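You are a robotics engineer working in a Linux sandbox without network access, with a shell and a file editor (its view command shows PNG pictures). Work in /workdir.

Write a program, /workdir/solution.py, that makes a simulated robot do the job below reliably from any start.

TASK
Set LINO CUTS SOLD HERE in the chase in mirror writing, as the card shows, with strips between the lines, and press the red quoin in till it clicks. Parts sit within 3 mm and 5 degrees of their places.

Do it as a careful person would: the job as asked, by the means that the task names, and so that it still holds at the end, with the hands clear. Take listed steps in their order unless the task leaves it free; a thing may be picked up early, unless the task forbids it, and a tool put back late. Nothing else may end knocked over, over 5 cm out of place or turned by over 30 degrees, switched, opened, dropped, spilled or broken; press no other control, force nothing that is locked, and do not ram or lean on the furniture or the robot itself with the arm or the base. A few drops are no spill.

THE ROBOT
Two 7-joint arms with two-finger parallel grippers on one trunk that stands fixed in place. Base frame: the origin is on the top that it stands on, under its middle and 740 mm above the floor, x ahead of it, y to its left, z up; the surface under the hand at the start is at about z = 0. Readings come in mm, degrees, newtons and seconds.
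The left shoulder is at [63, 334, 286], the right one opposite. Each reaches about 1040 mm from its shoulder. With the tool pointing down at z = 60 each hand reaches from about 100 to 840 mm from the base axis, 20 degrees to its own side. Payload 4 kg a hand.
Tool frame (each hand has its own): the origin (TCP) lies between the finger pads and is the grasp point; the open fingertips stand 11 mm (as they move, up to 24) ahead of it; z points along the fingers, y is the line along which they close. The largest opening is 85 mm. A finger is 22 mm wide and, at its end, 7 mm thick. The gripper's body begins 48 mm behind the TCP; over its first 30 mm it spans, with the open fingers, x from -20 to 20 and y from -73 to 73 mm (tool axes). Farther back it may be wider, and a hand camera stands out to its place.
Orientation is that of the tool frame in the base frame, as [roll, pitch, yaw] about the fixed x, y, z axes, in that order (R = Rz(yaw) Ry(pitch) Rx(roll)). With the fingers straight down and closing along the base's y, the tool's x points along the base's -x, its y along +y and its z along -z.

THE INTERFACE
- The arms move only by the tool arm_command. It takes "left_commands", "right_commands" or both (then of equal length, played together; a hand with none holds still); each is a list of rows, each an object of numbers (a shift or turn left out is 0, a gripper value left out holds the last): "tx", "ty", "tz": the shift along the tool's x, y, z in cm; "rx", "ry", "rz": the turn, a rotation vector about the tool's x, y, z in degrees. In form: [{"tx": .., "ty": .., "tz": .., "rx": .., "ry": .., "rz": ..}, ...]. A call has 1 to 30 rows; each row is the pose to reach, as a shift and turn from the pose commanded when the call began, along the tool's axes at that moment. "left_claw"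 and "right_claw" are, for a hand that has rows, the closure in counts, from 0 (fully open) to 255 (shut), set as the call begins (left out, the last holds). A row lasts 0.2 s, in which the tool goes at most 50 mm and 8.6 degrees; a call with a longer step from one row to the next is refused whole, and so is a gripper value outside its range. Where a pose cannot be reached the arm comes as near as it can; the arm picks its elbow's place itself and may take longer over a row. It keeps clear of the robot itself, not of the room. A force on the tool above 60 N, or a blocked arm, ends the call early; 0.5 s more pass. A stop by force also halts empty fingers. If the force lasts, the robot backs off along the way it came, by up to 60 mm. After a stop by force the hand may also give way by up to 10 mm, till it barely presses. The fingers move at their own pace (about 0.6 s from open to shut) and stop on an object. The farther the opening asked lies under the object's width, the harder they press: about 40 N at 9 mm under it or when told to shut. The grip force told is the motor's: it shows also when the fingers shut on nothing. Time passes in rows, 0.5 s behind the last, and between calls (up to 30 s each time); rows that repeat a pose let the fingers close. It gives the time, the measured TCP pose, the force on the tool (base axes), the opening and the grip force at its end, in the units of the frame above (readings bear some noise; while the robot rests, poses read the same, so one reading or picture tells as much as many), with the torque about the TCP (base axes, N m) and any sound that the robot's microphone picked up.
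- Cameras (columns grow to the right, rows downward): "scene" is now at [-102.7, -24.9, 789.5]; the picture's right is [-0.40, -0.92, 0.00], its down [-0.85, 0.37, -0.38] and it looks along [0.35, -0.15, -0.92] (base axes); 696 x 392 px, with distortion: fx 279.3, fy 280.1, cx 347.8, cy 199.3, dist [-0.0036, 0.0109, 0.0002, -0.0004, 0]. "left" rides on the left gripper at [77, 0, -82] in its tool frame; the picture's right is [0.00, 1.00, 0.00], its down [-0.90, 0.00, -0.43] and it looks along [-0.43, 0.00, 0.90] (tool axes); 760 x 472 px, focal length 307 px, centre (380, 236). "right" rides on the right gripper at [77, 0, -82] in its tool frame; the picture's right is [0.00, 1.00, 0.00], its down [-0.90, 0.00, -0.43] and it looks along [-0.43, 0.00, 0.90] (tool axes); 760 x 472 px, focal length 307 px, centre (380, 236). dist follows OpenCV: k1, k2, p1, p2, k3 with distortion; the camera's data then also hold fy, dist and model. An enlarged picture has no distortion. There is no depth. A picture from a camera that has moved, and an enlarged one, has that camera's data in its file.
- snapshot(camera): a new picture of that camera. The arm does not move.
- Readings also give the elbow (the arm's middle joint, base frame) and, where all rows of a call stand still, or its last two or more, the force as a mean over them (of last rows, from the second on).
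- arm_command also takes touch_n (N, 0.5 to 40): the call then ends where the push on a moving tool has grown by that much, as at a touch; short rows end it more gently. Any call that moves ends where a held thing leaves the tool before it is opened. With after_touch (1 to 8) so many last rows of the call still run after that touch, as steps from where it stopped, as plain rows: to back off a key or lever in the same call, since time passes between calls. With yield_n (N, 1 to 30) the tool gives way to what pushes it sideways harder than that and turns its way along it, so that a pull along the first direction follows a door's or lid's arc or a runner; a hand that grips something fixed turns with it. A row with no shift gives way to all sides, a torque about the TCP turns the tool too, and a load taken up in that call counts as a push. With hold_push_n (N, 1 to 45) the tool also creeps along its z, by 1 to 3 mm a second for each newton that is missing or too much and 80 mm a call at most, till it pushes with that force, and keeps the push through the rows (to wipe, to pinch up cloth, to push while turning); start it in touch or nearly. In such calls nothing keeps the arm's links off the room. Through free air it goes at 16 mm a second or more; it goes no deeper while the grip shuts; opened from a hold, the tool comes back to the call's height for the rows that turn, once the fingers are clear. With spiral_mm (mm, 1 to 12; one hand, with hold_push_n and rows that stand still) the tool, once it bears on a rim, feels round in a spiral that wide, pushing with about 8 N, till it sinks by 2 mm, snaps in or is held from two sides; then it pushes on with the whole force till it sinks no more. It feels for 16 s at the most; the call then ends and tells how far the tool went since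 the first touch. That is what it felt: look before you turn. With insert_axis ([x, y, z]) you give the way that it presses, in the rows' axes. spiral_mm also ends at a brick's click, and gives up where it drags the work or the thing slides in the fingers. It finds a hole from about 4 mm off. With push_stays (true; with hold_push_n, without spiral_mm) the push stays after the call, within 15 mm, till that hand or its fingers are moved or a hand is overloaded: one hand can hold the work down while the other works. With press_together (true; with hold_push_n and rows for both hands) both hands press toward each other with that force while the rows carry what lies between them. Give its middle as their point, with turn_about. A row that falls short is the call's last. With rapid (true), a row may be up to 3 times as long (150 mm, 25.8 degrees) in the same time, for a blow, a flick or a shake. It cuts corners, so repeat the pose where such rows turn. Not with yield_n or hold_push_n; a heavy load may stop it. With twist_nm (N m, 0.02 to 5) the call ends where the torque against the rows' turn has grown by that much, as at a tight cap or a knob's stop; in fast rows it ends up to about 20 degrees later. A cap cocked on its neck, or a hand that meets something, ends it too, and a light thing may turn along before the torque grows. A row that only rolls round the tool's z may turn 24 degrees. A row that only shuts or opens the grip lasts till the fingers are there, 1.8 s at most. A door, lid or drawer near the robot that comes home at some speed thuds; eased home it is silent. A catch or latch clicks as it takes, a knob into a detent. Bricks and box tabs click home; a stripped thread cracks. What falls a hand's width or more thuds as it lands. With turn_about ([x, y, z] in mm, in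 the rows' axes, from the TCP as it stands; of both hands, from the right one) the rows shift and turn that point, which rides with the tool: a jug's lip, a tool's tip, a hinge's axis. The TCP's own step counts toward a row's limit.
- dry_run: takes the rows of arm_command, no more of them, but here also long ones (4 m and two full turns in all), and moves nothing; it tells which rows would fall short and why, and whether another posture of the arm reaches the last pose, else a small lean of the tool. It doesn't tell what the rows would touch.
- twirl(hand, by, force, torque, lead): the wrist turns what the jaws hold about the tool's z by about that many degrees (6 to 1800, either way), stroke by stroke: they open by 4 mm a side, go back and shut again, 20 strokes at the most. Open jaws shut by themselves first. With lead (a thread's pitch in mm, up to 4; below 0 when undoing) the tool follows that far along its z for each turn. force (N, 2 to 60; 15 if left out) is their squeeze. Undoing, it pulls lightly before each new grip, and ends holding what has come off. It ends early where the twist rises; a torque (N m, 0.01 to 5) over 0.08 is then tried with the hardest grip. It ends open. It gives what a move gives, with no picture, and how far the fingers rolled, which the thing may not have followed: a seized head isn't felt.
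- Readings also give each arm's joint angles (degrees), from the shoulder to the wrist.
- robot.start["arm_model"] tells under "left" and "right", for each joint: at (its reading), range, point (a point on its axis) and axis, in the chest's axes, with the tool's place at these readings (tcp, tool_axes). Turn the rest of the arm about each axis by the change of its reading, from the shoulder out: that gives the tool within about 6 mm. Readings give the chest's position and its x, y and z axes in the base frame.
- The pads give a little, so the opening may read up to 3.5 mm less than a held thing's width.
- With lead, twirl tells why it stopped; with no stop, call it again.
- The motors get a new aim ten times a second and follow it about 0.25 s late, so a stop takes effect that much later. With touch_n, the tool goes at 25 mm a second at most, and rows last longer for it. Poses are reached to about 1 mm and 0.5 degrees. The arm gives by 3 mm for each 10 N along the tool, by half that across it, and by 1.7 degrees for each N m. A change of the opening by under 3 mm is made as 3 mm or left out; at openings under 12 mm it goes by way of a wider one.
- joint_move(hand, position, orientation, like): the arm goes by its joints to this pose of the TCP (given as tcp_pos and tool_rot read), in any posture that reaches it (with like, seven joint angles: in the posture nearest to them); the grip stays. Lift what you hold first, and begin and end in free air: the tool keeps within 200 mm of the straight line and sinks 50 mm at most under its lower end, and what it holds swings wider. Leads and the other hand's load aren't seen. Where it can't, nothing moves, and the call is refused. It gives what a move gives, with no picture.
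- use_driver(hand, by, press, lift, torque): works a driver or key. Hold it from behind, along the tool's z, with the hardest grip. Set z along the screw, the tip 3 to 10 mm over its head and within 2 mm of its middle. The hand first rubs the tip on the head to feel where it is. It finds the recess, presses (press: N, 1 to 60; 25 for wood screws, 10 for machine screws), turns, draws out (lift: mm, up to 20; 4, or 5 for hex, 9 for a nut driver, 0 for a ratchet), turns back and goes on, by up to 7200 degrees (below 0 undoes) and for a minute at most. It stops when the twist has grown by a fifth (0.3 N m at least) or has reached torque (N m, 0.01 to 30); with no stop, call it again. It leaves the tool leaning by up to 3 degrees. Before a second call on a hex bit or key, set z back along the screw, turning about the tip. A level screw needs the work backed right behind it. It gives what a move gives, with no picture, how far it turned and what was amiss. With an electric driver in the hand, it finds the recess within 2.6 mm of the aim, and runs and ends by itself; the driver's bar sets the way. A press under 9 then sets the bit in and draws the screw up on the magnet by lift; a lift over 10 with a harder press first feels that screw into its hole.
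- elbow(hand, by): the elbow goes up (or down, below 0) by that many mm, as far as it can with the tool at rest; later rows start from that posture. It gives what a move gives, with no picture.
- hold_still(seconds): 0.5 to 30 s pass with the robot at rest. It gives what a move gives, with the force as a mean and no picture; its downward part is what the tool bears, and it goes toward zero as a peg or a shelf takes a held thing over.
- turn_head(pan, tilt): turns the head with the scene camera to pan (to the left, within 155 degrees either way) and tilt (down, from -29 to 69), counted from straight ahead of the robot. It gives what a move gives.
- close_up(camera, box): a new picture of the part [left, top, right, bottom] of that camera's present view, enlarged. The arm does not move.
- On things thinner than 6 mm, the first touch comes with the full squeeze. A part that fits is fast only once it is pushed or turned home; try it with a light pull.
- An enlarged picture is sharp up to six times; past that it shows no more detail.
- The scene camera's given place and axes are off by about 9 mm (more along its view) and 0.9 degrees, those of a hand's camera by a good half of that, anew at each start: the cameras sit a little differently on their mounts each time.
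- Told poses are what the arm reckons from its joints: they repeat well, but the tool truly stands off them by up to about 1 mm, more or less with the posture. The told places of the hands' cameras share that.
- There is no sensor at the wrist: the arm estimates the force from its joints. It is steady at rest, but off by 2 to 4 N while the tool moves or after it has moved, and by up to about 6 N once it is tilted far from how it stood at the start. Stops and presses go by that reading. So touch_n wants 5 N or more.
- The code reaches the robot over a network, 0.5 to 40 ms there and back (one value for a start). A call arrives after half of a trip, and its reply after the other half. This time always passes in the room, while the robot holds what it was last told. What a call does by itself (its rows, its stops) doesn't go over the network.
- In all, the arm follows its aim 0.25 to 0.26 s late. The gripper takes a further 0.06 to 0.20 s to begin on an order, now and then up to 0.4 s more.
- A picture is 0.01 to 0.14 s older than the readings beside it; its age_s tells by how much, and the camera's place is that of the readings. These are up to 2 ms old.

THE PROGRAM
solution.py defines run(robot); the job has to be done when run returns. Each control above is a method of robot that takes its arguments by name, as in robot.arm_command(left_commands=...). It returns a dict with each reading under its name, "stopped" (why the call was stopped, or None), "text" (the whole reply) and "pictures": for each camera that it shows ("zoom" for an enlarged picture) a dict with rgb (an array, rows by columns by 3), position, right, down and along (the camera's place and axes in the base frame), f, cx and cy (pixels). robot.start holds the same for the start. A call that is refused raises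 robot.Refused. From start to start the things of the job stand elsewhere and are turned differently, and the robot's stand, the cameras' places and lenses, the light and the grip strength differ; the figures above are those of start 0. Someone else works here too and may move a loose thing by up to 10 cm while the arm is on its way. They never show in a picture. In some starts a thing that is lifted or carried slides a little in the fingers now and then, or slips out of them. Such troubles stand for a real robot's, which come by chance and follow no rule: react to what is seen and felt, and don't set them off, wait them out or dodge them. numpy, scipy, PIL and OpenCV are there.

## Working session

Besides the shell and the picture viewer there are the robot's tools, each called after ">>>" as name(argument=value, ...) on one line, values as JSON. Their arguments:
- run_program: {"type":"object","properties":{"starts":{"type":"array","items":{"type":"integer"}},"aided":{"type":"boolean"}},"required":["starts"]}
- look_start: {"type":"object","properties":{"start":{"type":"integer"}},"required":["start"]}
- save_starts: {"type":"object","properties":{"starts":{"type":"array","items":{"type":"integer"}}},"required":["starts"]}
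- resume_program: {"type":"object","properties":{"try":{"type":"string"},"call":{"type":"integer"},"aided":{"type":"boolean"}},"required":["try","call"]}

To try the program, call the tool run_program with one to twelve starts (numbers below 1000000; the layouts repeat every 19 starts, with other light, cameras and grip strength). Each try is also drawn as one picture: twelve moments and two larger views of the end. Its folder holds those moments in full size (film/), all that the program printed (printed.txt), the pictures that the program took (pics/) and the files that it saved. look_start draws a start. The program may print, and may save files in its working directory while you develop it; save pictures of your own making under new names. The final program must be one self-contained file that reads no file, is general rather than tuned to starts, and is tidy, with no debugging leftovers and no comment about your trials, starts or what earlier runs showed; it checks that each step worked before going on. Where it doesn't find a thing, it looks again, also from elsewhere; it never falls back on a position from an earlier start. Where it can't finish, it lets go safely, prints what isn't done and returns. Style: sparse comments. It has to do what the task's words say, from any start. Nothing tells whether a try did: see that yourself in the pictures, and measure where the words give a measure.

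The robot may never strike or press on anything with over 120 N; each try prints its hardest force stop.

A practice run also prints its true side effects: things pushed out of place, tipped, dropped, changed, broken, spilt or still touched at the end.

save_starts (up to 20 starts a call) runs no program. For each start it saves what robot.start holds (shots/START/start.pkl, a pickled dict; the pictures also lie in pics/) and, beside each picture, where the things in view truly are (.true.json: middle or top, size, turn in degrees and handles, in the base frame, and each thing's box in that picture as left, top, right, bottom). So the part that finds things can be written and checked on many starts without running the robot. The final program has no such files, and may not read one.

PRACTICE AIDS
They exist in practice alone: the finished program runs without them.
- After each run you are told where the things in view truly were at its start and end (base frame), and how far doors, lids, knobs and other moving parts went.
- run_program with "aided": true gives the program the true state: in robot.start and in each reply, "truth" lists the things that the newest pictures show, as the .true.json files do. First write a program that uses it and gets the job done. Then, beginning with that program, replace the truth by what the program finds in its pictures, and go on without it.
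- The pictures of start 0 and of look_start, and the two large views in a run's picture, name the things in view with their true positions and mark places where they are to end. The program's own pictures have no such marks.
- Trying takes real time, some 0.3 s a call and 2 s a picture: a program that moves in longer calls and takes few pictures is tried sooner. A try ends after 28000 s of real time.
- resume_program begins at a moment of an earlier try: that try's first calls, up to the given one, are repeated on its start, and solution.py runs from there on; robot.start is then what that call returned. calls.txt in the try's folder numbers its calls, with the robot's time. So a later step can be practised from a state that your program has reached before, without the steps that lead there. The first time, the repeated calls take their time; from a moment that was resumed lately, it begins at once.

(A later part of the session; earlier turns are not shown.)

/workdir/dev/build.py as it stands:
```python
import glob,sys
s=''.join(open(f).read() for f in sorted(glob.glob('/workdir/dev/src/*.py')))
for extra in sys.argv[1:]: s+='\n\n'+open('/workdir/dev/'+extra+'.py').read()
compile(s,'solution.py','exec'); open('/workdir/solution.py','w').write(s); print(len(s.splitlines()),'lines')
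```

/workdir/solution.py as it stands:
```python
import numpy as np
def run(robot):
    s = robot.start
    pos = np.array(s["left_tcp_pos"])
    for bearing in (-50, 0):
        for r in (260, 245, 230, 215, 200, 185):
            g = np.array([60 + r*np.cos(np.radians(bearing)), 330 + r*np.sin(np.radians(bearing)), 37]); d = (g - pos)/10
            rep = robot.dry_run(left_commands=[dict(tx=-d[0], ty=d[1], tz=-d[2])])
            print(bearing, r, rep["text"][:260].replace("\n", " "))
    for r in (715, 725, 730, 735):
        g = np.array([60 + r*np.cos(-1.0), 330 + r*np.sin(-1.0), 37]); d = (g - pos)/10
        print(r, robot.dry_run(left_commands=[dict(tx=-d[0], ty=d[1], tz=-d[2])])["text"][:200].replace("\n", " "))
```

```bash
cd /workdir; cat dev/src/c_room.py dev/src/d_arm.py
```

```text
# ---------------------------------------------------------------- reach and room

SHOULDER = dict(left=np.array([60, 330, 285.8]), right=np.array([60, -330, 285.8]))
UPPER, FORE, WRIST = 420.8, 314.4, 309.5
CAMERA, GAZE = np.array([77.0, 0, -82]), np.array([-0.31, 0, 0.95])


def state_of(pose):
    """Place, yaw and lean of a tool pose: the numbers in which ways are planned."""
    lean = unit(np.cross([0, 0, -1], pose[:3, 2])) * np.degrees(np.arccos(np.clip(-pose[2, 2], -1, 1)))
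    return np.r_[pose[:3, 3], yaw_of(twist(np.r_[0, 0, 0, -lean]) @ pose @ DOWN), lean[:2]]


def poses_of(states):
    poses = np.tile(np.eye(4), (len(states), 1, 1))
    lean = Rotation.from_rotvec(states[:, [4, 5, 3]] * [1, 1, 0], degrees=True)
    poses[:, :3, :3] = (lean * Rotation.from_rotvec(states[:, 3:4] * [0, 0, 1], degrees=True)).as_matrix()
    poses[:, :3, 3] = states[:, :3]
    return poses @ DOWN


def between(start, end, step, turn=7.5):
    """Tool poses from one state to another, gentle at both ends."""
    change = end - start
    count = max(np.linalg.norm(change[:3]) / step, (abs(change[3]) + np.linalg.norm(change[4:])) / turn)
    ticks = np.arange(int(np.ceil(count + 1)))
    shares = np.cumsum(np.minimum(1, np.minimum(ticks + 1, ticks[::-1] + 1) / 2))
    return poses_of(start + change * (shares / shares[-1])[:, None])


def posture(side, poses):
    """With the elbow up: the elbow's places, the arm's bearings, the last joint, and how far each limit is."""
    reach = poses[:, :3, 3] - WRIST * poses[:, :3, 2] - SHOULDER[side]
    length = np.linalg.norm(reach, axis=1)
    bearing = np.arctan2(reach[:, 1], reach[:, 0])
    lift = np.arccos(reach[:, 2] / length) - np.arccos(
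        np.clip((UPPER ** 2 + length ** 2 - FORE ** 2) / (2 * UPPER * length), -1, 1))
    bend = np.arccos(np.clip((length ** 2 - UPPER ** 2 - FORE ** 2) / (2 * UPPER * FORE), -1, 1))
    elbow = SHOULDER[side] + UPPER * Rotation.from_euler("ZY", np.c_[bearing, lift]).apply([0, 0, 1])
    forearm = Rotation.from_euler("ZY", np.c_[bearing, lift + bend]).as_matrix()
    wrist = forearm.transpose(0, 2, 1) @ poses[:, :3, :3] * [-1, -1, 1]
    roll, pitch, last, bearing = np.degrees([np.arctan2(wrist[:, 1, 2], wrist[:, 0, 2]), np.arccos(wrist[:, 2, 2].clip(-1, 1)),
                                             np.arctan2(wrist[:, 2, 1], -wrist[:, 2, 0]), bearing])
    angles = np.c_[pitch - 10, 110 - pitch, 110 - abs(roll), 165 - abs(last), 150 - abs(bearing)]
    return elbow, bearing, last, np.c_[length - 251, 727 - length, 3 * angles]


def hand_shape(gap):
    """The hand as balls in the tool's frame: rows of x, y, z and radius."""
    half, tip = gap / 2, fingertip(gap)
    finger = [(x, half + y, tip - z, 0) for x in (-11, 0, 11) for y, z in ((0, 0), (7, 0), (14, 13), (14, 25))]
    one_side = np.array(finger + [(0, half + 12, tip - 42, 17), (0, 30 + half / 2, -48, 24), (85, 42, -95, 24)])
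    middle = [(85, 0, -95, 24), (50, 0, -125, 35), (0, 0, -68, 32)] + [(0, 0, -z, 47) for z in range(115, 320, 48)]
    return np.vstack([one_side, one_side * [1, -1, 1, 1], middle])


def arm_shape(side, poses, elbows, hand):
    """Middles and radii of the balls that make up the arm at each pose."""
    wrists = poses[:, :3, 3] - WRIST * poses[:, :3, 2]
    links = [elbows + share * (end - elbows) for end, shares in ((wrists, (0, 0.25, 0.5, 0.75)), (SHOULDER[side], (0.2, 0.4, 0.6)))
             for share in shares]
    middles = hand[:, :3] @ poses[:, :3, :3].transpose(0, 2, 1) + poses[:, None, :3, 3]
    return np.concatenate([middles, np.stack(links, axis=1)], axis=1), np.r_[hand[:, 3], [58] * len(links)]


def box(pose, low, high, margin):
    return np.linalg.inv(pose), low, high, margin


def part_boxes(part):
    x, y, z = SIZE[part.kind]
    shapes = [(x, y, FACE if part.kind in WIDTH else z)] + [KNOB] * (part.kind == "quoin")
    return [box(part.pose, (-x / 2, -y / 2, 0), (x / 2, y / 2, z), 2.5) for x, y, z in shapes]


class Room:
    """What is known of the things on and around the table."""

    def __init__(self):
        self.chase = self.wall = self.outline = None
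        self.boards, self.loose, self.done, self.doubt = {}, [], [], 35.0

    def set_parts(self):
        return [Part(slot.kind, self.chase @ slot.pose) for slot in self.done]

    def off_wall(self, point):
        return -relative(self.wall, frame(*point))[1, 3]

    def filled_to(self):
        return min([slot.y - SIZE[slot.kind][1] / 2 for slot in self.done], default=INNER[1])

    def boxes(self, beside=None):
        """Obstacles, leaving out the part or the chase that the hand is to work at."""
        found = [box(frame(), (-120, -40, 0), (50, 40, 900), 15)]
        found += [box(frame(*place[:2]), (-42, -42, 0), (42, 42, 330), 18) for place in SHOULDER.values()]
        # Higher up the wall gets more room, as the elbow's way is not known closely; then comes the shelf.
        found += [box(self.wall, (-3000, -depth, height), (3000, 1000, 3000), 12)
                  for depth, height in ((self.doubt, -1000), (65, 480), (SHELF_DEPTH, SHELF_HEIGHT))]
        for name, pose in self.boards.items():
            width, height = BOARDS[name]
            found += [box(pose @ frame(roll=-LEAN), (-width / 2, 0, 0), (width / 2, 130, height + 5), self.doubt)]
        parts = [part for part in self.loose if part is not beside]
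        if beside is not self.chase:
            parts += self.set_parts()
            found += [box(self.chase, (-OUTER[0], -OUTER[1], 0), (*OUTER, BED), 1.5),
                      box(self.chase, (-38, OUTER[1], 0), (38, HANDLE, RIM), 2.5)]
            for pose in (self.chase, self.chase @ frame(yaw=180)):
                found += [box(pose, (INNER[0], -OUTER[1], 0), (*OUTER, RIM), 2),
                          box(pose, (-OUTER[0], INNER[1], 0), (*OUTER, RIM), 2)]
        return found + [shape for part in parts for shape in part_boxes(part)]


def clearances(side, poses, hand, obstacles):
    """For each pose, how far it keeps from each limit of the arm and each obstacle; below 0 is too near."""
    poses = np.asarray(poses)
    elbows, _, _, limits = posture(side, poses)
    middles, radii = arm_shape(side, poses, elbows, hand)
    gaps = [(box_distance(apply(inverse, middles), low, high) - radii).min(1) - margin
            for inverse, low, high, margin in obstacles]
    return np.c_[limits, np.array(gaps).T, (middles[..., 2] - 1.2 * radii).min(1) - 1]


# ---------------------------------------------------------------- arms

class Camera:
    def __init__(self, robot, name, arm=None):
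        self.robot, self.name, self.arm = robot, name, arm
        self.fix, self.gains, self.wide, self.mount = np.zeros(6), None, None, None

    def view(self, reply, name):
        picture, gains = reply["pictures"][name], 1 if self.gains is None else self.gains
        if not self.arm:
            return View(picture, self.fix, gains)
        view = View(dict(picture, position=apply(self.arm.tool, CAMERA)), self.fix, gains)
        view.mask_fingers(self.arm.tool, self.arm.gap)
        return view

    def carrier(self):
        return self.arm.tool if self.arm else frame()

    def look(self):
        reply = self.robot.snapshot(camera=self.name)
        gains = white_balance(reply["pictures"][self.name]["rgb"])
        self.gains = self.gains if gains is None else gains
        self.wide = self.view(reply, self.name)
        self.mount = relative(self.carrier(), self.wide.told)
        return self.wide

    def enlarge(self, point, zoom):
        """A close-up of what lies around a point."""
        size = np.array(self.wide.rgb.shape[1::-1])
        half = size / np.clip(zoom, 1, 6) / 2
        middle = np.clip(self.wide.project(point, self.carrier() @ self.mount @ twist(self.fix)), half, size - half)
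        corners = [int(round(value)) for value in np.r_[middle - half, middle + half]]
        return self.view(self.robot.close_up(camera=self.name, box=corners), "zoom")


class Arm:
    def __init__(self, robot, side, room):
        self.robot, self.side, self.room = robot, side, room
        self.camera = Camera(robot, side, self)
        self.other = self.held = self.seen = None
        self.parked, self.calibrated, self.width, self.sounds = False, False, 0.0, []
        self.read(robot.start)
        self.aim, self.at_rest = self.tool, self.bulk()

    def read(self, reply):
        def reading(name):
            return np.array(reply[f"{self.side}_{name}"], float)

        self.tool = frame(*reading("tcp_pos"), *reading("tool_rot")[::-1])
        self.gap, self.force, self.elbow = float(reading("finger_gap")), reading("contact_force"), reading("elbow")
        self.last_joint = reading("joint angles")[6] * (1 if self.side == "left" else -1)

    def rows(self, poses):
        return [dict(zip(("tx", "ty", "tz", "rx", "ry", "rz"), (untwist(relative(self.aim, pose)) / [10, 10, 10, 1, 1, 1]).tolist()))
                for pose in poses]

    def follow(self, poses, opening=None, **options):
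        """Moves through the poses, a row each; the reply, whose 'stopped' tells of a touch."""
        if opening is not None:
            options[f"{self.side}_claw"] = int(round(np.interp(opening, (0, 11.2, 22, 32, 52, 85.2), (255, 220, 190, 160, 100, 0))))
        self.parked = False
        for batch in np.array_split(np.array(poses), (len(poses) + 20) // 21):
            reply = self.robot.arm_command(**{f"{self.side}_commands": self.rows(batch)}, **options)
            self.read(reply)
            self.sounds.append(str(reply.get("heard")))
            if self.held and self.gap < self.width - 4:
                kind, self.held, self.aim = self.held.kind, None, self.tool
                raise Trouble(f"the {kind} slipped out of the fingers")
            lag = untwist(relative(batch[-1], self.tool))
            if reply["stopped"] or "hold_push_n" in options or np.linalg.norm(lag[:3]) > 6 or np.linalg.norm(lag[3:]) > 3:
                self.aim = self.tool
                return dict(reply, stopped=reply["stopped"] or "hold_push_n" not in options and "fell short")
            # The commanded pose is never told, so it is tracked and drawn toward the readings in free air.
            self.aim = batch[-1] @ twist(lag * (0 if "touch_n" in options else 0.25))
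        return reply

    def line(self, goals, step, start=None):
        """Poses along straight lines through the goals."""
        poses, state = [], state_of(self.aim if start is None else start)
        for goal in goals:
            end = state_of(goal)
            end[3] = state[3] + wrap(end[3] - state[3])
            poses, state = poses + list(between(state, end, step, min(7.5, step))), end
        return poses

    def grip(self, opening):
        self.follow([self.aim] * 3, opening)
        self.width = self.gap

    def tips_at(self, point):
        """The pose, turned as now, that has the lowest corner of the shut fingertips at the point's height."""
        shift = point - apply(self.aim, (0, 0, fingertip(0))) + (0, 0, 11 * abs(self.aim[2, 0]))
        return frame(*shift) @ self.aim

    def heard_click(self):
        return any(word in sound for sound in self.sounds for word in ("snap", "click"))

    def let_go(self, wider):
        self.held = None
        self.grip(self.gap + wider)

    def rise(self, height=55.0, opening=None):
        """Lifts the hand straight up until the fingers and what they hold are this high."""
        lowest = apply(self.aim, self.shape()[self.shape()[:, 3] == 0, :3])[:, 2].min()
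        if lowest < height - 1:
            self.follow(self.line([frame(z=height - lowest) @ self.aim], 12), opening)

    def see_held(self):
        """Measures how the part sits in the fingers: once it is gripped, and then how far it has slid down."""
        held, edges = self.held, part_edges(self.held.kind)
        view = self.camera.enlarge(apply(self.tool @ held.pose, (0, 0, 8)), 3.5 if held.kind in WIDTH else 1.6)
        if self.seen is None:
            pose, share = view.fit(edges, self.tool @ held.pose, (3, 2, 1, 0.6), (5, 5, 0, 0, 0, 5))
        else:
            fits = [view.fit(edges, frame(z=-slide) @ view.pose @ self.seen, (0.7, 0.6), (0.05, 0.2, 1, 0, 0.3, 0.3))
                    for slide in range(8)]
            pose, share = fits[np.argmax([share - 0.01 * slide for slide, (_, share) in enumerate(fits)])]
        if share < 0.55:
            raise Trouble(f"the {held.kind} does not sit well in the fingers")
        self.seen, held.pose = relative(view.pose, pose), relative(self.tool, pose)

    def shape(self, opening=None):
        hand, held = hand_shape(self.gap if opening is None else opening), self.held
        if held:
            corners = np.array(list(product((-0.5, 0, 0.5), (-0.5, 0.5), (0, 1)))) * SIZE[held.kind]
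            hand = np.vstack([hand, np.c_[apply(held.pose, corners), np.zeros(len(corners))]])
        return hand

    def bulk(self):
        """The arm as it stands, as obstacles for the other one."""
        middles, radii = arm_shape(self.side, self.tool[None], self.elbow[None], self.shape())
        return [box(frame(*middle), 0, 0, radius + 25) for middle, radius in zip(middles[0], radii) if radius > 30]

    def obstacles(self, beside=None):
        return self.room.boxes(beside) + self.other.at_rest

    def room_at(self, poses, hand=None, beside=None):
        """For each pose, the least distance from the arm's limits and the least from any obstacle."""
        gaps = clearances(self.side, poses, self.shape() if hand is None else hand, self.obstacles(beside))
        return gaps[:, :7].min(1), gaps[:, 7:].min(1)

    def route(self, goal, opening=None):
        """Poses on a free way to the goal, straight if it can be and else by random stops; None if there is none."""
        start, end = state_of(self.aim), state_of(goal)
        _, bearings, lasts, _ = posture(self.side, np.array([self.aim, goal]))
        turn = bearings[1] - bearings[0] - lasts[1] + self.last_joint + wrap(lasts[0] - self.last_joint)
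        end[3] = start[3] + turn + wrap(end[3] - start[3] - turn)
        hand, obstacles = self.shape(max(self.gap, opening or 0)), self.obstacles()
        allowed = np.minimum(clearances(self.side, [self.aim, goal], hand, obstacles).min(0), 0) - 1

        def free(a, b):
            return (clearances(self.side, between(a, b, 35), hand, obstacles) >= allowed).all()

        def extend(ways, stop):
            nearest = sorted(ways[1:], key=lambda way: np.linalg.norm(way[-1] - stop))[:2]
            return next((way + [stop] for way in ways[:1] + nearest if free(way[-1], stop)), None)

        if free(start, end):
            return between(start, end, 35)
        random, trees = np.random.default_rng(0), ([[start]], [[end]])
        for spread in np.linspace(0.2, 2, 500):
            offset = spread * random.normal(size=6) * [90, 90, 60 * spread, 35, 10, 10]
            offset[2] = abs(offset[2])
            stop = start + random.uniform(-0.2, 1.2, 3).clip(0, 1)[[0, 0, 0, 1, 2, 2]] * (end - start) + offset
            if (clearances(self.side, poses_of(stop[None]), hand, obstacles) >= allowed).all():
                ways = [extend(tree, stop) for tree in trees]
                if all(ways):
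                    stops = ways[0] + ways[1][-2::-1]
                    return np.vstack([between(a, b, 35) for a, b in zip(stops, stops[1:])])
                for tree, way in zip(trees, ways):
                    tree += [way] if way else []
        return None

    def travel(self, goal, opening=None):
        poses = self.route(goal, opening)
        if poses is None:
            raise Trouble(f"the {self.side} hand finds no free way")
        # The elbow wanders as the hand moves, so it is put back up: the more often, the nearer the wall.
        rows = int(np.interp(self.room.off_wall(SHOULDER[self.side]), (150, 350, 550), (3, 6, 20)))
        for batch in np.array_split(np.array([*poses, goal]), len(poses) // rows + 1):
            self.raise_elbow(30 + 2 * rows)
            stopped = self.follow(batch, opening)["stopped"]
            if stopped:
                raise Trouble(f"the {self.side} hand was stopped on its way: {stopped}")
        self.raise_elbow(30 + 2 * rows)

    def raise_elbow(self, leeway):
        if np.linalg.norm(posture(self.side, self.tool[None])[0][0] - self.elbow) > leeway:
            self.read(self.robot.elbow(hand=self.side, by=300))

    def get_clear(self):
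        """Shifts the hand, without turning it, the shortest way to where the whole arm has room."""
        shifts = np.array(sorted(product(range(-180, 181, 30), repeat=3), key=np.linalg.norm))
        ways = state_of(self.aim) + np.c_[shifts, 0 * shifts][:, None] * np.linspace(0, 1, 5)[:, None]
        gaps = clearances(self.side, poses_of(ways.reshape(-1, 6)), self.shape(), self.obstacles())
        lack = np.minimum(gaps.reshape(len(shifts), 5, -1), 0)
        steady = (np.diff(lack, axis=1) > -0.5).all((1, 2))
        best = np.where(steady, lack[:, -1].sum(1), -np.inf).argmax()
        if best and self.follow(between(ways[best, 0], ways[best, -1], 20))["stopped"]:
            raise Trouble(f"the {self.side} arm is hemmed in")

    def travel_to_best(self, goals, costs, opening=None):
        """Goes to the cheapest of the goals that it can get to; whether there was one."""
        reach, room = self.room_at(goals, self.shape(opening))
        costs = np.asarray(costs) + 30 * ramp(-reach, -40, 0) + 30 * ramp(-room, -20, 0)
        for index in [index for index in np.argsort(costs) if min(reach[index], room[index]) > 0][:5]:
            try:
                self.travel(goals[index], opening)
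                return True
            except Trouble:
                self.rise()
        return False

    def face(self, point, distance, yaw=None):
        """Brings the hand's camera to look down at a point."""
        goals, costs = [], []
        yaw = state_of(self.aim)[3] if yaw is None else yaw
        for turn, pitch, more in product(range(-180, 180, 15), (15, 0, -15, -30, 30), (0, 60, 140)):
            pose = frame(yaw=yaw + turn, pitch=pitch) @ DOWN
            pose[:3, 3] = point - apply(pose, CAMERA + GAZE * (distance + more))
            if pose[2, 3] > 80:
                goals.append(pose)
                costs.append(0.6 * abs(turn) + abs(pitch - 10) + more / 3)
        return self.travel_to_best(goals, costs, 85)

    def park(self):
        """Raises the hand and swings it out of the way of the other arm and of the scene camera."""
        if self.parked:
            return
        self.rise()
        outward = 1 if self.side == "left" else -1
        goals, costs = [], []
        stances = ((290, 400, 0), (290, 470, 0), (750, 470, -40), (880, 470, -60))
        for bearing, turn, (radius, height, pitch) in product(range(75, -40, -5), (0, -90, 90, 180), stances):
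            swing = frame(*SHOULDER[self.side][:2], height, outward * bearing)
            goals.append(swing @ frame(x=radius, pitch=pitch) @ frame(yaw=180 + turn) @ DOWN)
            costs.append(-3 * bearing + (height + radius / 2 + abs(wrap(state_of(goals[-1])[3] - state_of(self.aim)[3]))) / 10)
        if not self.travel_to_best(goals, costs):
            raise Trouble(f"the {self.side} arm cannot get out of the way")
        self.parked, self.at_rest = True, self.bulk()
```

```bash
cd /workdir; cat dev/src/e_plan.py dev/src/f_job.py
```

```text
# ---------------------------------------------------------------- what goes where, and how it is held

HOVER, PRESS = 42.0, 0.7


class Slot:
    """A part's place in the chase, with all before it pushed up to the head and the right side."""

    def __init__(self, kind, x, y, ends_line=False):
        self.kind, self.x, self.y, self.ends_line = kind, x, y, ends_line
        self.pose, self.setback = frame(x, y, BED), 19.0 if kind == "strip" else 0.0

    def way_in(self):
        """Poses of the part in the chase: it comes down with room to spare and slides up to its neighbours."""
        x, y = self.x, self.y - self.setback
        if self.kind in WIDTH and not self.ends_line:
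            return [frame(x - 3, y - 3, 30), frame(x - 3, y - 3, BED + 1), frame(x + PRESS, y + PRESS, BED + 1), frame(x, y, BED)]
        if self.kind in WIDTH:
            level = RIM + 2.5
            return [frame(x - 3, y - 2.5, 30), frame(x - 3, y - 2.5, level), frame(x + PRESS, y - 2.5, level),
                    frame(x + PRESS / 2, y - 2.5, BED + 1), frame(x + PRESS / 2, y + PRESS, BED + 1), frame(x, y, BED)]
        snug, depth = (0, BED) if self.kind == "strip" else (PRESS / 2, BED + 5)
        return [frame(x - 2.5, y - 2.5, 32), frame(x - 2.5, y - 2.5, RIM + 5), frame(x - 2.5, y + 2 * snug, RIM + 4),
                frame(x - 2.5, y + snug, RIM, pitch=4.5), frame(x + PRESS / 2, y + snug, RIM, pitch=4.5),
                frame(x + PRESS / 2, y + snug, RIM - 5), frame(x, y, depth)]


def layout():
    slots, y = [], INNER[1]
    for line in LINES:
        if slots:
            slots.append(Slot("strip", INNER[0] - 50, y - 8))
            y -= 16
        x = INNER[0]
        for index, letter in enumerate(line, 1):
            slots.append(Slot(letter, x - WIDTH[letter] / 2, y - 15, index == len(line)))
            x -= WIDTH[letter]
        y -= 30
    return slots + [Slot("quoin", INNER[0] - 50, y - 11)]


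class Grip:
    """A way to hold a part: the tool's pose in the part's frame, the width held and the opening before."""

    def __init__(self, part, tips, width, spare, cost):
        self.part, self.width, self.opening, self.cost = part, width, width + 2 * spare, cost
        self.pose = tips @ DOWN @ frame(z=-fingertip(width))

    def tools(self, pose):
        return [frame(z=height) @ pose @ self.pose for height in (0, HOVER / 2, HOVER)]


def setting_grips(part, lean):
    """Grips that keep the fingers above the rim and off the letter beside."""
    kind, grips = part.kind, []
    for flip, yaw, pitch, spare in product((0, 180) if kind in SYMMETRIC else (0,), (0, 180), {lean, -lean}, (12, 8, 5)):
        slope = np.sin(np.radians(pitch))
        if kind in WIDTH:
            x, z, width = min(0, WIDTH[kind] / 2 - 13.5 - 8 * max(slope, 0)), RIM - BED + 1 + 11 * abs(slope), 30
        else:
            x, z, width = (0, 4 + 5 * abs(slope), 16) if kind == "strip" else (0, KNOB[2] - 6, KNOB[1])
        tips = frame(yaw=flip) @ frame(x, 0, z, pitch=pitch) @ frame(yaw=yaw)
        grips.append((flip, Grip(part, tips, width, spare, 12 - spare)))
    return grips


def fetching_grips(part):
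    """Any grip that will do to shift a part on the table, leaning if need be."""
    kind, grips = part.kind, []
    length, depth, height = KNOB if kind == "quoin" else SIZE[kind]
    sides = [(0, depth), (180, depth)] + [(90, length), (270, length)] * (kind in WIDTH)
    skews = (0, -14, 14) if kind in WIDTH else (0,)
    shifts = (0, -25, 25) if kind == "strip" else (0,)
    for (yaw, width), skew, x, pitch, roll, spare in product(sides, skews, shifts, range(-60, 61, 10), (0, -10, 10), (12, 7)):
        low = 11 * abs(np.sin(np.radians(pitch))) + (width / 2 + spare + 7) * abs(np.sin(np.radians(roll)))
        z = max(height - 11, low + 2)
        cost = abs(pitch) + 3 * abs(roll) + 2 * abs(skew) + abs(x) / 2 + 2 * (12 - spare)
        if z < height - 4:
            grips.append(Grip(part, frame(x, 0, z, yaw + skew, pitch, roll), width, spare, cost))
    return grips


def strain(arm, grips, poses, beside, opening=None):
    """How hard it is to be at these parts' poses with these grips; infinite where the arm cannot."""
    result = np.zeros(len(grips))
    openings = np.array([grip.opening if opening is None else grip.width + opening for grip in grips])
    for value in np.unique(openings):
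        chosen = np.flatnonzero(openings == value)
        tools = np.array([grips[index].tools(poses[index]) for index in chosen])
        reach, room = (gap.reshape(len(chosen), -1).min(1) for gap in arm.room_at(tools.reshape(-1, 4, 4), hand_shape(value), beside))
        result[chosen] = np.where(np.minimum(reach, room) > 0, 25 * ramp(-reach, -60, 0) + 10 * ramp(-room, -3, 0), np.inf)
    return result


# ---------------------------------------------------------------- the job

class Job:
    def __init__(self, robot):
        self.robot, self.room = robot, Room()
        self.left, self.right = self.arms = [Arm(robot, side, self.room) for side in ("left", "right")]
        self.left.other, self.right.other = self.right, self.left
        self.scene, self.active = Camera(robot, "scene"), self.left
        self.slots, self.unclear, self.failed = layout(), [], []

    # -- finding things

    def map_room(self, view):
        room = self.room
        room.boards.update(find_boards(view))
        if room.boards:
            room.wall, room.outline = find_wall(view, room.boards), table_outline(view)

    def get_bearings(self):
        room = self.room
        for pan, tilt in ((0, 62), (-30, 55), (30, 55), (0, 45)):
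            self.robot.turn_head(pan=pan, tilt=tilt)
            view = self.scene.look()
            self.map_room(view)
            room.chase = find_chase(view) if room.chase is None else room.chase
            if room.chase is not None and "sheet" in room.boards:
                break
        else:
            raise Trouble("the chase and the instruction sheet were not both found")
        for arm in self.arms:
            arm.get_clear()
            arm.at_rest = arm.bulk()
        for arm in self.arms:
            arm.park()
        self.map_room(self.scene.look())
        for arm in self.arms:
            if room.off_wall(SHOULDER[arm.side]) > 250:
                self.calibrate_hand(arm)
        if not any(arm.calibrated for arm in self.arms):
            raise Trouble("neither hand's camera gets a steady view of the chase")
        self.clear_hands()
        view = self.scene.enlarge(room.chase[:3, 3], 1.6)
        seen = find_chase(view, room.chase)
        if seen is not None:
            self.scene.fix = calibrate([view], [seen], room.chase)[0]
            self.map_room(self.scene.look())
        if "card" not in room.boards:
            self.find_card()

    def find_card(self):
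        sheet = self.room.boards["sheet"]
        for arm, x in product(self.arms[::-1], (330, 220)):
            self.use(arm)
            if arm.face(apply(sheet, (x, -60, 0)), 420, yaw_of(sheet) + 90):
                card = find_boards(arm.camera.look()).get("card")
                if card is not None:
                    self.room.boards["card"] = card
                    return

    def calibrate_hand(self, arm):
        """Finds how the hand's camera truly sits, from views of the empty chase from all sides."""
        self.use(arm)
        for _ in range(2):
            offset = self.room.chase[:3, 3] - SHOULDER[arm.side]
            outward, views, seen = np.degrees(np.arctan2(offset[1], offset[0])), [], []
            for turn, distance in ((50, 260), (120, 190), (180, 310), (240, 190), (310, 240)):
                if arm.face(self.room.chase[:3, 3], distance, outward + turn):
                    view = arm.camera.look()
                    chase = find_chase(view, self.room.chase)
                    if chase is not None:
                        views.append(view), seen.append(chase)
                        self.room.chase = chase
            if len(views) >= 3:
                fix, chase, misfit = calibrate(views, seen)
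                if misfit < 0.6:
                    arm.camera.fix, arm.calibrated, self.room.chase = fix, True, chase
                    return
            self.find_chase_again()
            self.use(arm)

    def find_chase_again(self):
        self.clear_hands()
        chase = find_chase(self.scene.look(), None, self.room.filled_to())
        self.room.chase = self.room.chase if chase is None else chase

    def accounted(self, point, known):
        """Whether a spot of colour belongs to a known part, or lies where no loose part is sought."""
        def within(pose, x, y):
            return box_distance(relative(pose, frame(*point))[:2, 3], (-x / 2, -y / 2), (x / 2, y / 2)) < 9

        return (any(within(part.pose, *SIZE[part.kind][:2]) for part in known)
                or within(self.room.chase, 2 * INNER[0], 2 * INNER[1])
                or cv2.pointPolygonTest(self.room.outline, (float(point[0]), float(point[1])), True) < 8)

    def refresh(self, view):
        """Finds anew the known parts that a view shows from near by; those that it found."""
        self.room.loose = [part for part in self.room.loose
                           if view.from_above(part.pose[:3, 3] + (0, 0, 10), 3, 3.0)["table"].mean() < 0.6]
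        return [part for part in self.room.loose
                if view.grain(part.pose[:3, 3]) < 1.1 and view.shows(part.pose[:3, 3])[0] and find_again(view, part)]

    def look_around(self, camera):
        """Brings the list of loose parts up to date with all that a camera shows."""
        room, view = self.room, camera.look()
        self.refresh(view)
        waiting = spots(view, (room.outline.min(0), room.outline.max(0)))[::-1]
        waiting = [(name, point) for name, point in waiting if view.grain(point) < 4.5]
        self.unclear = []
        while waiting := [spot for spot in waiting if not self.accounted(spot[1], room.loose)]:
            first = waiting[0][1]
            if camera.arm and view.grain(first) > 2:
                waiting.pop(0)
                continue
            near = [point for _, point in waiting if np.linalg.norm(point - first) < 130]
            close = camera.enlarge((np.mean(near, axis=0) + first) / 2, view.grain(first) / 0.7)
            for index, (name, point) in list(enumerate(waiting)):
                inside = close.shows(point + 30 * np.array([(1, 0, 0), (-1, 0, 0), (0, 1, 0), (0, -1, 0)])).all()
                if (inside or index == 0) and not self.accounted(point, room.loose):
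                    part = identify(close, name, point)
                    if part:
                        room.loose = [other for other in room.loose if apart(other.pose, part.pose) > 14] + [part]
                    if not part or not self.accounted(point, [part]):
                        self.unclear.append(point)
                        waiting[index] = None
            waiting = [spot for spot in waiting if spot]
        self.unclear = [point for point in self.unclear if not self.accounted(point, room.loose)]

    def missing(self):
        known = Counter(part.kind for part in self.room.loose + self.room.done)
        return list(Counter(slot.kind for slot in self.slots) - known)

    def search(self):
        """Looks for the missing parts, first with the scene camera and then with the hands."""
        self.clear_hands()
        self.look_around(self.scene)
        if not self.missing():
            return
        bare, points = table_map(self.scene.look())
        hidden = points[::8, ::8][cv2.blur(bare.astype(np.float32), (9, 9))[::8, ::8] < 0.3]
        hidden = [point for point in hidden if not self.accounted(point, self.room.loose)
                  and self.room.off_wall(point) > 150]
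        places = self.unclear + [self.room.chase[:3, 3]] + sorted(hidden, key=lambda point: np.linalg.norm(point - self.room.chase[:3, 3]))
        while places:
            place = places[0]
            for arm in sorted(self.arms, key=lambda arm: abs(np.linalg.norm(place - SHOULDER[arm.side]) - 480)):
                self.use(arm)
                if arm.face(place, 260):
                    self.look_around(arm.camera)
                    if not self.missing():
                        return
            places = [point for point in places if np.linalg.norm(point - place) > 90]
        raise Lost(f"no {self.missing()[0]} was found")

    # -- handling parts

    def use(self, arm):
        arm.other.park()
        self.active = arm

    def clear_hands(self):
        self.active.park()
        self.active.other.park()

    def setting_plans(self, part, slot):
        """(cost, arm, grip, flip) for each way to take a part straight to its slot, leaning only if the slot needs it."""
        for lean in (0, 6, 12, 18):
            flips, grips = zip(*setting_grips(part, lean))
            goals = [self.room.chase @ frame(slot.x, slot.y - slot.setback, BED, flip) for flip in flips]
            at_slot = {arm: strain(arm, grips, goals, self.room.chase, 6) for arm in self.arms if arm.calibrated}
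            if np.isfinite(list(at_slot.values())).any():
                break
        plans = []
        for arm, costs in at_slot.items():
            costs += strain(arm, grips, [part.pose] * len(grips), part)
            costs += [grip.cost + 12 * (arm is not self.active) + self.penalty(arm, grip) for grip in grips]
            plans += [plan for plan in zip(costs, [arm] * len(grips), grips, flips) if np.isfinite(plan[0])]
        return plans

    def penalty(self, arm, grip):
        """Grips like those that have failed on a part are tried last."""
        tool = grip.part.pose @ grip.pose
        return sum(60 for side, pose in self.failed if side == arm.side and apart(pose, tool) < 25
                   and np.linalg.norm(untwist(relative(pose, tool))[3:]) < 15)

    def free_places(self, parts_off):
        """Bare places on the table, those near the chase first."""
        bare, points = table_map(self.scene.look())
        room = cv2.distanceTransform(bare, cv2.DIST_L2, 5)[::5, ::5] * 5
        places = [point for point in points[::5, ::5][room > parts_off]
                  if all(np.linalg.norm(point - part.pose[:3, 3]) > parts_off + 20 for part in self.room.loose)]
        return sorted(places, key=lambda point: np.linalg.norm(point - self.room.chase[:3, 3]))

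    def resting_place(self, arm, grip, slot, places):
        """A pose on the table to which this grip can bring the part, and from which it can be set."""
        poses = [frame(*place, yaw) for place in places for yaw in range(0, 360, 30)]
        costs = strain(arm, [grip] * len(poses), poses, grip.part) + np.repeat(np.arange(len(places)), 12)
        best = None
        for index in [index for index in np.argsort(costs) if np.isfinite(costs[index])][:60]:
            plans = self.setting_plans(Part(slot.kind, poses[index]), slot)
            if plans and (best is None or costs[index] + min(plan[0] for plan in plans) < best[0]):
                best = costs[index] + min(plan[0] for plan in plans), poses[index]
            if best and best[0] < costs[index] + 25:
                break

    def fetch(self, parts):
        """Tries to shift one of the parts to where an arm can take it for setting; whether there is a way."""
        self.clear_hands()
        slot = next(slot for slot in self.slots if slot not in self.room.done and slot.kind == parts[0].kind)
        places, options = self.free_places(50 if slot.kind in WIDTH else 75)[:150:2], []
        for part, arm in product(parts, self.arms):
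            grips = fetching_grips(part)
            costs = strain(arm, grips, [part.pose] * len(grips), part) + 150 * (not arm.calibrated)
            options += [(cost + grip.cost + self.penalty(arm, grip), arm, grip) for cost, grip in zip(costs, grips) if np.isfinite(cost)]
        for _, arm, grip in sorted(options, key=lambda option: option[0])[:12]:
            pose = self.resting_place(arm, grip, slot, places)
            if pose is not None:
                if self.approach(arm, grip):
                    self.pick(arm, grip)
                    self.put_down(arm, pose)
                return True
        return False

    def bring_near(self, parts):
        """Fetches one of the parts; if all are hemmed in, goes nearer to the boards or shifts a neighbour."""
        room = self.room
        if self.fetch(parts):
            return
        neighbours = [other for other in room.loose if other not in parts
                      and any(apart(other.pose, part.pose) < 90 for part in parts)]
        if any(self.fetch([other]) for other in neighbours):
            return
        if room.doubt < 2:
            raise Lost(f"no hand can get at the {parts[0].kind}")
        room.doubt -= 4.5

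    def approach(self, arm, grip):
        """Brings the open hand over a part and looks; whether the grip can be made as planned."""
        part, planned = grip.part, grip.part.pose
        self.use(arm)
        self.failed.append((arm.side, planned @ grip.pose))
        arm.travel(grip.tools(planned)[-1], grip.opening)
        if part not in self.refresh(arm.camera.look()):
            self.room.loose = [other for other in self.room.loose if other is not part]
            self.look_around(arm.camera)
            return False
        self.failed.pop()
        if apart(part.pose, planned) > 20 or abs(yaw_of(relative(planned, part.pose))) > 10:
            return False
        return min(gap.min() for gap in arm.room_at(grip.tools(part.pose), hand_shape(grip.opening), part)) > -1

    def pick(self, arm, grip):
        part = grip.part
        low, _, high = grip.tools(part.pose)
        self.failed.append((arm.side, low))
        self.room.loose.remove(part)
        arm.follow(arm.line([frame(z=-HOVER / 3) @ high], 12))
        if arm.follow(arm.line([low], 4.5), touch_n=8)["stopped"]:
            raise Trouble(f"the fingers met something on their way down to the {part.kind}")
        arm.grip(max(grip.width - 12, 0))
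        if not -5 < arm.gap - grip.width < 8:
            arm.let_go(grip.opening - arm.gap)
            raise Trouble(f"the fingers did not close squarely on the {part.kind}")
        arm.held, arm.seen = Part(part.kind, relative(arm.tool, part.pose)), None
        self.failed.pop()

    def put_down(self, arm, pose):
        arm.rise(HOVER)
        arm.travel(frame(z=HOVER) @ pose @ np.linalg.inv(arm.held.pose))
        arm.follow(arm.line([pose @ np.linalg.inv(arm.held.pose)], 3), touch_n=6)
        self.room.loose.append(Part(arm.held.kind, pose))
        arm.let_go(14)
        arm.rise()

    def see_chase(self, view, slot):
        """Finds the chase anew, most truly at the slot."""
        edges = chase_edges(self.room.filled_to())
        rough, _ = view.fit(edges, self.room.chase, (6, 3))
        chase, share = view.fit(edges, rough, (2, 1.2), (5, 5, 0.3, 0.3, 0.3, 3))
        if share < 0.6:
            raise Trouble("the chase is not where it was")
        self.room.chase = frame(*apply(chase, (slot.x, slot.y, RIM))[:2], 0, yaw_of(chase)) @ frame(-slot.x, -slot.y)
        return self.room.chase

    def place(self, arm, slot, flip):
        def tool(pose):
            return self.room.chase @ pose @ frame(yaw=flip) @ np.linalg.inv(arm.held.pose)

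        arm.see_held()
        arm.rise(HOVER)
        arm.travel(tool(frame(slot.x - 3, slot.y - slot.setback - 3, HOVER)))
        self.see_chase(arm.camera.look(), slot)
        arm.see_held()
        tools = [tool(pose) for pose in slot.way_in()]
        arm.follow(arm.line(tools[:1], 8))
        if arm.follow(arm.line(tools[1:], 2.5), touch_n=12)["stopped"]:
            raise Trouble(f"the {slot.kind} met something on its way in")
        arm.let_go(8)
        arm.rise(HOVER)

    def push_strip(self, arm, slot):
        """Slides the strip up to the line with the shut fingers."""
        def tips(back, z):
            return arm.tips_at(apply(self.room.chase, (0, slot.y - 15 - back, z)))

        arm.follow(arm.line([tips(slot.setback + 6, 30)], 6), 0)
        if arm.follow(arm.line([tips(slot.setback + 6, BED + 4), tips(4, BED + 4)], 4), touch_n=10)["stopped"]:
            raise Trouble("the strip does not slide")
        arm.follow(arm.line([tips(-1.2, BED + 4)], 1), touch_n=9)
        arm.follow(arm.line([tips(4, BED + 4), tips(4, HOVER + 10)], 8))

    def press_quoin(self, arm, slot):
        """Presses on the quoin's grip with the shut fingers, harder each time, until it clicks."""
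        top = arm.tips_at(apply(self.room.chase @ slot.pose, (0, 0, KNOB[2])))
        arm.follow(arm.line([frame(z=16) @ top], 6) + [frame(z=16) @ top] * 3, 0)
        arm.follow(arm.line([top], 1.5), touch_n=6)
        for force in (18, 27, 36, 45, 45):
            arm.follow([arm.aim] * 12, hold_push_n=force, insert_axis=(-arm.aim[2, :3]).tolist())
            if arm.heard_click():
                return arm.rise()
        arm.rise()
        raise Trouble("the quoin did not click")

    def misplaced(self, arm, slots):
        """The slots whose part is not seen in place, neither from here nor from two other sides."""
        for turn in (None, 60, -120):
            middle = apply(self.room.chase, np.mean([slot.pose[:3, 3] for slot in slots], axis=0))
            if turn is None or arm.face(middle, 210, state_of(arm.aim)[3] + turn):
                view = arm.camera.look()
                slots = [slot for slot in slots if not sits_at(view, slot.kind, self.see_chase(view, slot) @ slot.pose)]
            if not slots:
                break
        return slots

    def advance(self, slot):
        """Sets the slot's part, or else takes a step toward it."""
        if self.missing():
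            return self.search()
        parts = [part for part in self.room.loose if part.kind == slot.kind]
        plans = [plan for part in parts for plan in self.setting_plans(part, slot)]
        if not plans:
            return self.bring_near(parts)
        _, arm, grip, flip = min(plans, key=lambda plan: plan[0])
        if not self.approach(arm, grip):
            return
        self.pick(arm, grip)
        arm.sounds = []
        self.place(arm, slot, flip)
        if slot.kind == "strip":
            self.push_strip(arm, slot)
        if slot.kind == "quoin":
            self.press_quoin(arm, slot)
        if self.misplaced(arm, [slot]):
            raise Trouble(f"the {slot.kind} does not sit in its place")
        self.room.done.append(slot)

    def empty_hand(self):
        arm = self.active
        if arm.held:
            arm.rise(HOVER)
            grip = Grip(arm.held, frame(), arm.width, 7, 0)
            grip.pose = np.linalg.inv(arm.held.pose)
            poses = [frame(*place, yaw) for place in self.free_places(50 if arm.held.kind in WIDTH else 75)[:150:2]
                     for yaw in range(0, 360, 30)]
            costs = strain(arm, [grip] * len(poses), poses, None) + np.arange(len(poses)) / 12
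            self.put_down(arm, poses[costs.argmin()])
        arm.rise()

    def set_part(self, slot):
        shaken, self.room.doubt = False, 14.0
        for _ in range(20):
            try:
                if shaken:
                    self.empty_hand()
                    self.find_chase_again()
                    self.look_around(self.scene)
                    shaken = False
                self.advance(slot)
            except Trouble as trouble:
                print(f"Trying again: {trouble}.")
                shaken = True
            if slot in self.room.done:
                return
        raise Lost(f"the {slot.kind} could not be set")

    def work(self):
        self.get_bearings()
        for slot in self.slots:
            self.set_part(slot)
        self.active.face(self.room.chase[:3, 3], 240)
        wrong = self.misplaced(self.active, self.slots)
        self.room.done = [slot for slot in self.slots if slot not in wrong]
        if wrong:
            raise Lost("not every part is in its place")
        self.clear_hands()


def run(robot):
    job = Job(robot)
    try:
        job.work()
        print("Done.")
    except (Trouble, Lost) as trouble:
        print(f"Not done: {trouble}.")
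```

```bash
cd /workdir; cat dev/mock.py dev/mockall.sh dev/lib.py dev/t16.py dev/m.py
```

```text
# kinematic mock: checks that planning gets through every layout
exec(open('/workdir/dev/lib.py').read())
import os
class Fake:
    def __init__(s,st):
        s.start=st; s.T={h:frame(*st[h+'_tcp_pos'],*st[h+'_tool_rot'][::-1]) for h in('left','right')}; s.gap=dict(left=85.,right=85.); s.rows=0; s.calls=0; s.hold=None
    def reply(s):
        r=dict(stopped=None,heard='snap')
        for h,T in s.T.items():
            e,b,l,_=posture(h,T[None]); r.update({h+'_tcp_pos':T[:3,3],h+'_tool_rot':Rotation.from_matrix(T[:3,:3]).as_euler('xyz',degrees=True),h+'_finger_gap':s.gap[h],h+'_contact_force':[0,0,0],h+'_elbow':e[0],h+'_joint angles':[0]*6+[l[0]*(1 if h=='left' else -1)]})
        return r
    def arm_command(s,**k):
        h='left' if 'left_commands' in k else 'right'; rows=k[h+'_commands']; s.rows+=len(rows); s.calls+=1
        prev=np.eye(4)
        for r in rows:
            P=twist(np.array([r[x] for x in('tx','ty','tz','rx','ry','rz')])*[10,10,10,1,1,1]); d=untwist(relative(prev,P)); prev=P
            if np.linalg.norm(d[:3])>50 or np.linalg.norm(d[3:])>8.6: print('   TOO LONG',d)
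        s.T[h]=s.T[h]@P
        if h+'_claw' in k: s.gap[h]=max(np.interp(-k[h+'_claw'],-np.array((255,220,190,160,100,0)),(0,11.2,22,32,52,85.2)),s.hold or 0)
        return s.reply()
    def elbow(s,**k): return s.reply()
    def turn_head(s,**k): return s.reply()
def parts_of(s):
    d=start(s); P=[Part(k,p) for k,p in truth(s) if k in SIZE]; Q=[]
    for p in P:
        if all(apart(p.pose,q.pose)>10 for q in Q): Q.append(p)
    for h in('left','right'):
        p=d['pictures'][h]; g=white_balance(p['rgb'])
        if g is None: continue
        v=View(p,np.zeros(6),g); v.mask_fingers(frame(*d[h+'_tcp_pos'],*d[h+'_tool_rot'][::-1]),85)
        for n,q in spots(v,(np.array([-200,-850]),np.array([1100,850]))):
            x=identify(v,n,q)
            if x and all(apart(x.pose,q.pose)>20 for q in Q): Q.append(x)
    return Q
def world(s):
    f=f'/workdir/dev/world{s}.pkl'
    if not os.path.exists(f):
        d=start(s); p=d['pictures']['scene']; v=View(p,np.zeros(6),white_balance(p['rgb'])); B=find_boards(v)
        pickle.dump((B,find_wall(v,B),table_outline(v),[(p.kind,p.pose) for p in parts_of(s)]),open(f,'wb'))
    return pickle.load(open(f,'rb'))
def hook(job,slot): pass
def mock(s,shuffle=0):
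    B,W,O,parts=world(s); rob=Fake(start(s)); rob.start=dict(rob.start,**rob.reply()); job=Job(rob); room=job.room; room.boards,room.wall,room.outline=B,W,O
    if 'card' not in B: B['card']=B['sheet']@frame(360,-20)
    room.chase=[x for k,x in truth(s) if k=='chase'][0]; room.chase=room.chase@frame(yaw=90)@frame(y=-16.3) if False else room.chase@frame(y=-16.3)
    rng=np.random.default_rng(shuffle)
    if shuffle: parts=[(k,p@frame(yaw=rng.uniform(0,360)*(k in WIDTH))) for k,p in parts]
    log=[]; t=time.time()
    for a in job.arms: b=a.tool; a.get_clear(); a.at_rest=a.bulk(); log.append(f'{(a.tool[:3,3]-b[:3,3]).round()}')
    for a in job.arms: a.park(); log.append(f'park{state_of(a.tool)[:4].round()}')
    for a in job.arms:
        if room.off_wall(SHOULDER[a.side])>250:
            job.use(a); off=room.chase[:3,3]-SHOULDER[a.side]; out=np.degrees(np.arctan2(off[1],off[0]))
            n=sum(a.face(room.chase[:3,3],dd,out+tt) for tt,dd in ((50, 260), (120, 190), (180, 310), (240, 190), (310, 240))); a.calibrated=n>=3; log.append(f'cal{n}')
    job.clear_hands(); room.doubt=14.; room.loose=[Part(k,p) for k,p in parts]
    job.missing=lambda: []; job.refresh=lambda v: list(room.loose); job.misplaced=lambda a,s:[]; job.see_chase=lambda v,s: room.chase; job.look_around=lambda c:None; job.find_chase_again=lambda:None
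    for a in job.arms: a.camera.look=lambda:None; a.see_held=lambda:None
    def tm(view):
        x,y=np.meshgrid(np.arange(-200,201)*5.+400,np.arange(-240,241)*5.); pts=np.dstack([x,y,0*x]); bare=np.zeros(x.shape,np.uint8)
        px=lambda p: np.round((np.asarray(p)[:,:2]-(-600,-1200))/5).astype(np.int32)
        cv2.fillConvexPoly(bare,px(O),1)
        rect=lambda P,a,b,c,d: cv2.fillConvexPoly(bare,px(apply(P,[(a,c,0),(b,c,0),(b,d,0),(a,d,0)])),0)
        rect(room.chase,-68,68,-112,142); rect(frame(),-400,90,-60,60)
        for h in SHOULDER.values(): rect(frame(*h[:2]),-150,120,-70,70)
        for n,b in B.items(): rect(b,-BOARDS[n][0]/2,BOARDS[n][0]/2,0,400)
        for p in room.loose: rect(p.pose,-SIZE[p.kind][0]/2,SIZE[p.kind][0]/2,-15,15)
        return bare,pts
    globals()['table_map']=tm; job.scene.look=lambda:None
    pick=job.pick
    def pk(a,g):
        rob.hold=g.width; pick(a,g); rob.hold=None; lean=np.linalg.norm(state_of(a.tool)[4:]); log.append(a.side[0].lower()+g.part.kind[0]+(f'/{lean:.0f}' if lean>1 else ''))
    job.pick=pk
    globals()['print']=lambda *a: log.append('<'+' '.join(map(str,a))+'>')
    for slot in job.slots:
        if not any(p.kind==slot.kind for p in room.loose): room.done.append(slot); log.append('-'); continue
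        try: job.set_part(slot)
        except Lost as e: log.append(f'!!!{e} {[p.pose[:2,3].round() for p in room.loose if p.kind==slot.kind]}'); room.done.append(slot); hook(job,slot); room.loose=[p for p in room.loose if p not in [p for p in room.loose if p.kind==slot.kind][:1]]; job.left.held=job.right.held=None
    del globals()['print']
    print(s,' '.join(log),f'| rows {rob.rows} calls {rob.calls} cpu {time.time()-t:.0f}',flush=True)
if __name__=='__main__':
    for a in sys.argv[1:]:
        s,_,sh=a.partition(':')
        try: mock(int(s),int(sh or 0))
        except Trouble as e: globals().pop('print',0); print(s,'TROUBLE',e)
export OMP_NUM_THREADS=1 OPENBLAS_NUM_THREADS=1
cd /workdir; a=""; b=""; i=0
for x in "$@"; do if [ $((i%2)) = 0 ]; then a="$a $x"; else b="$b $x"; fi; i=$((i+1)); done
python3 dev/mock.py $a > /tmp/a.txt 2>&1 &
python3 dev/mock.py $b > /tmp/b.txt 2>&1; wait
cat /tmp/a.txt /tmp/b.txt | sed -e 's/park\[ *135. *-\?610. *400. *-\?15.\]//g' -e 's/\[-\?0. -\?0. -\?0.\]//g' | cut -c1-600 | sort -n
import glob,pickle,json,time,sys
for _f in sorted(glob.glob('/workdir/dev/src/*.py')): exec(compile(open(_f).read(),_f,'exec'))
np.set_printoptions(suppress=True,precision=2,linewidth=200)
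def truth(s):
    th={}
    for c in ['scene','left','right']:
        for x in json.load(open(f'/workdir/shots/{s}/pics/000_{c}.true.json'))['things']: th[(x['name'],tuple(x['centre']))]=x
    return [(x['name'].split()[1].upper() if 'letter' in x['name'] else x['name'].split()[1],frame(*x['centre'][:2],0,x['yaw'])) for x in th.values()]
def start(s): return pickle.load(open(f'/workdir/shots/{s}/start.pkl','rb'))
def draw(im,view,pts,col=(0,0,255),s=1):
    for u,v in (view.project(pts)+.5)*s-.5: cv2.circle(im,(int(round(u*16)),int(round(v*16))),12,col,-1,cv2.LINE_AA,4)
def montage(ims,cols,name='a.png'):
    H=max(i.shape[0] for i in ims);W=max(i.shape[1] for i in ims)
    ims=[np.pad(i,((0,H-i.shape[0]),(0,W-i.shape[1]),(0,0))) for i in ims]
    while len(ims)%cols: ims.append(ims[0]*0)
    cv2.imwrite('/workdir/pics/'+name,np.vstack([np.hstack(ims[k:k+cols]) for k in range(0,len(ims),cols)]))
def loadpic(path):
    p=json.load(open(path.replace('.png','.json'))); p['rgb']=cv2.imread(path)[:,:,::-1].copy(); return p
__name__='x'; exec(open('/workdir/dev/mock.py').read())
import builtins; pr=builtins.print
_r=Arm.route; n=[0]
def route(self,goal,opening=None):
    r=_r(self,goal,opening)
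    if r is None and n[0]<3:
        n[0]+=1; pr(self.side,state_of(self.aim).round(),state_of(goal).round(),'held',bool(self.held),[x.round() for x in posture(self.side,np.array([self.aim,goal]))[1:3]])
        a,b=state_of(self.aim),state_of(goal); b[3]=a[3]+wrap(b[3]-a[3])
        c=clearances(self.side,between(a,b,35),self.shape(),self.obstacles()); pr(c.min(1).round(),c.argmin(1))
    return r
Arm.route=route
for s in sys.argv[1:]: mock(int(s))
exec(open('/workdir/dev/lib.py').read())
# usage: m.py cols scale files...
ims=[]
for f in sys.argv[3:]:
    im=cv2.imread(f); s=float(sys.argv[2]); im=cv2.resize(im,None,fx=s,fy=s,interpolation=cv2.INTER_AREA if s<1 else cv2.INTER_CUBIC)
    cv2.putText(im,f.split('/')[-3][-7:]+' '+f.split('/')[-1][:-4],(4,14),0,0.45,(0,255,255),1); ims.append(im)
montage(ims,int(sys.argv[1]))
```

```bash
cd /workdir; python3 dev/build.py debug
```

```text
1461 lines
```

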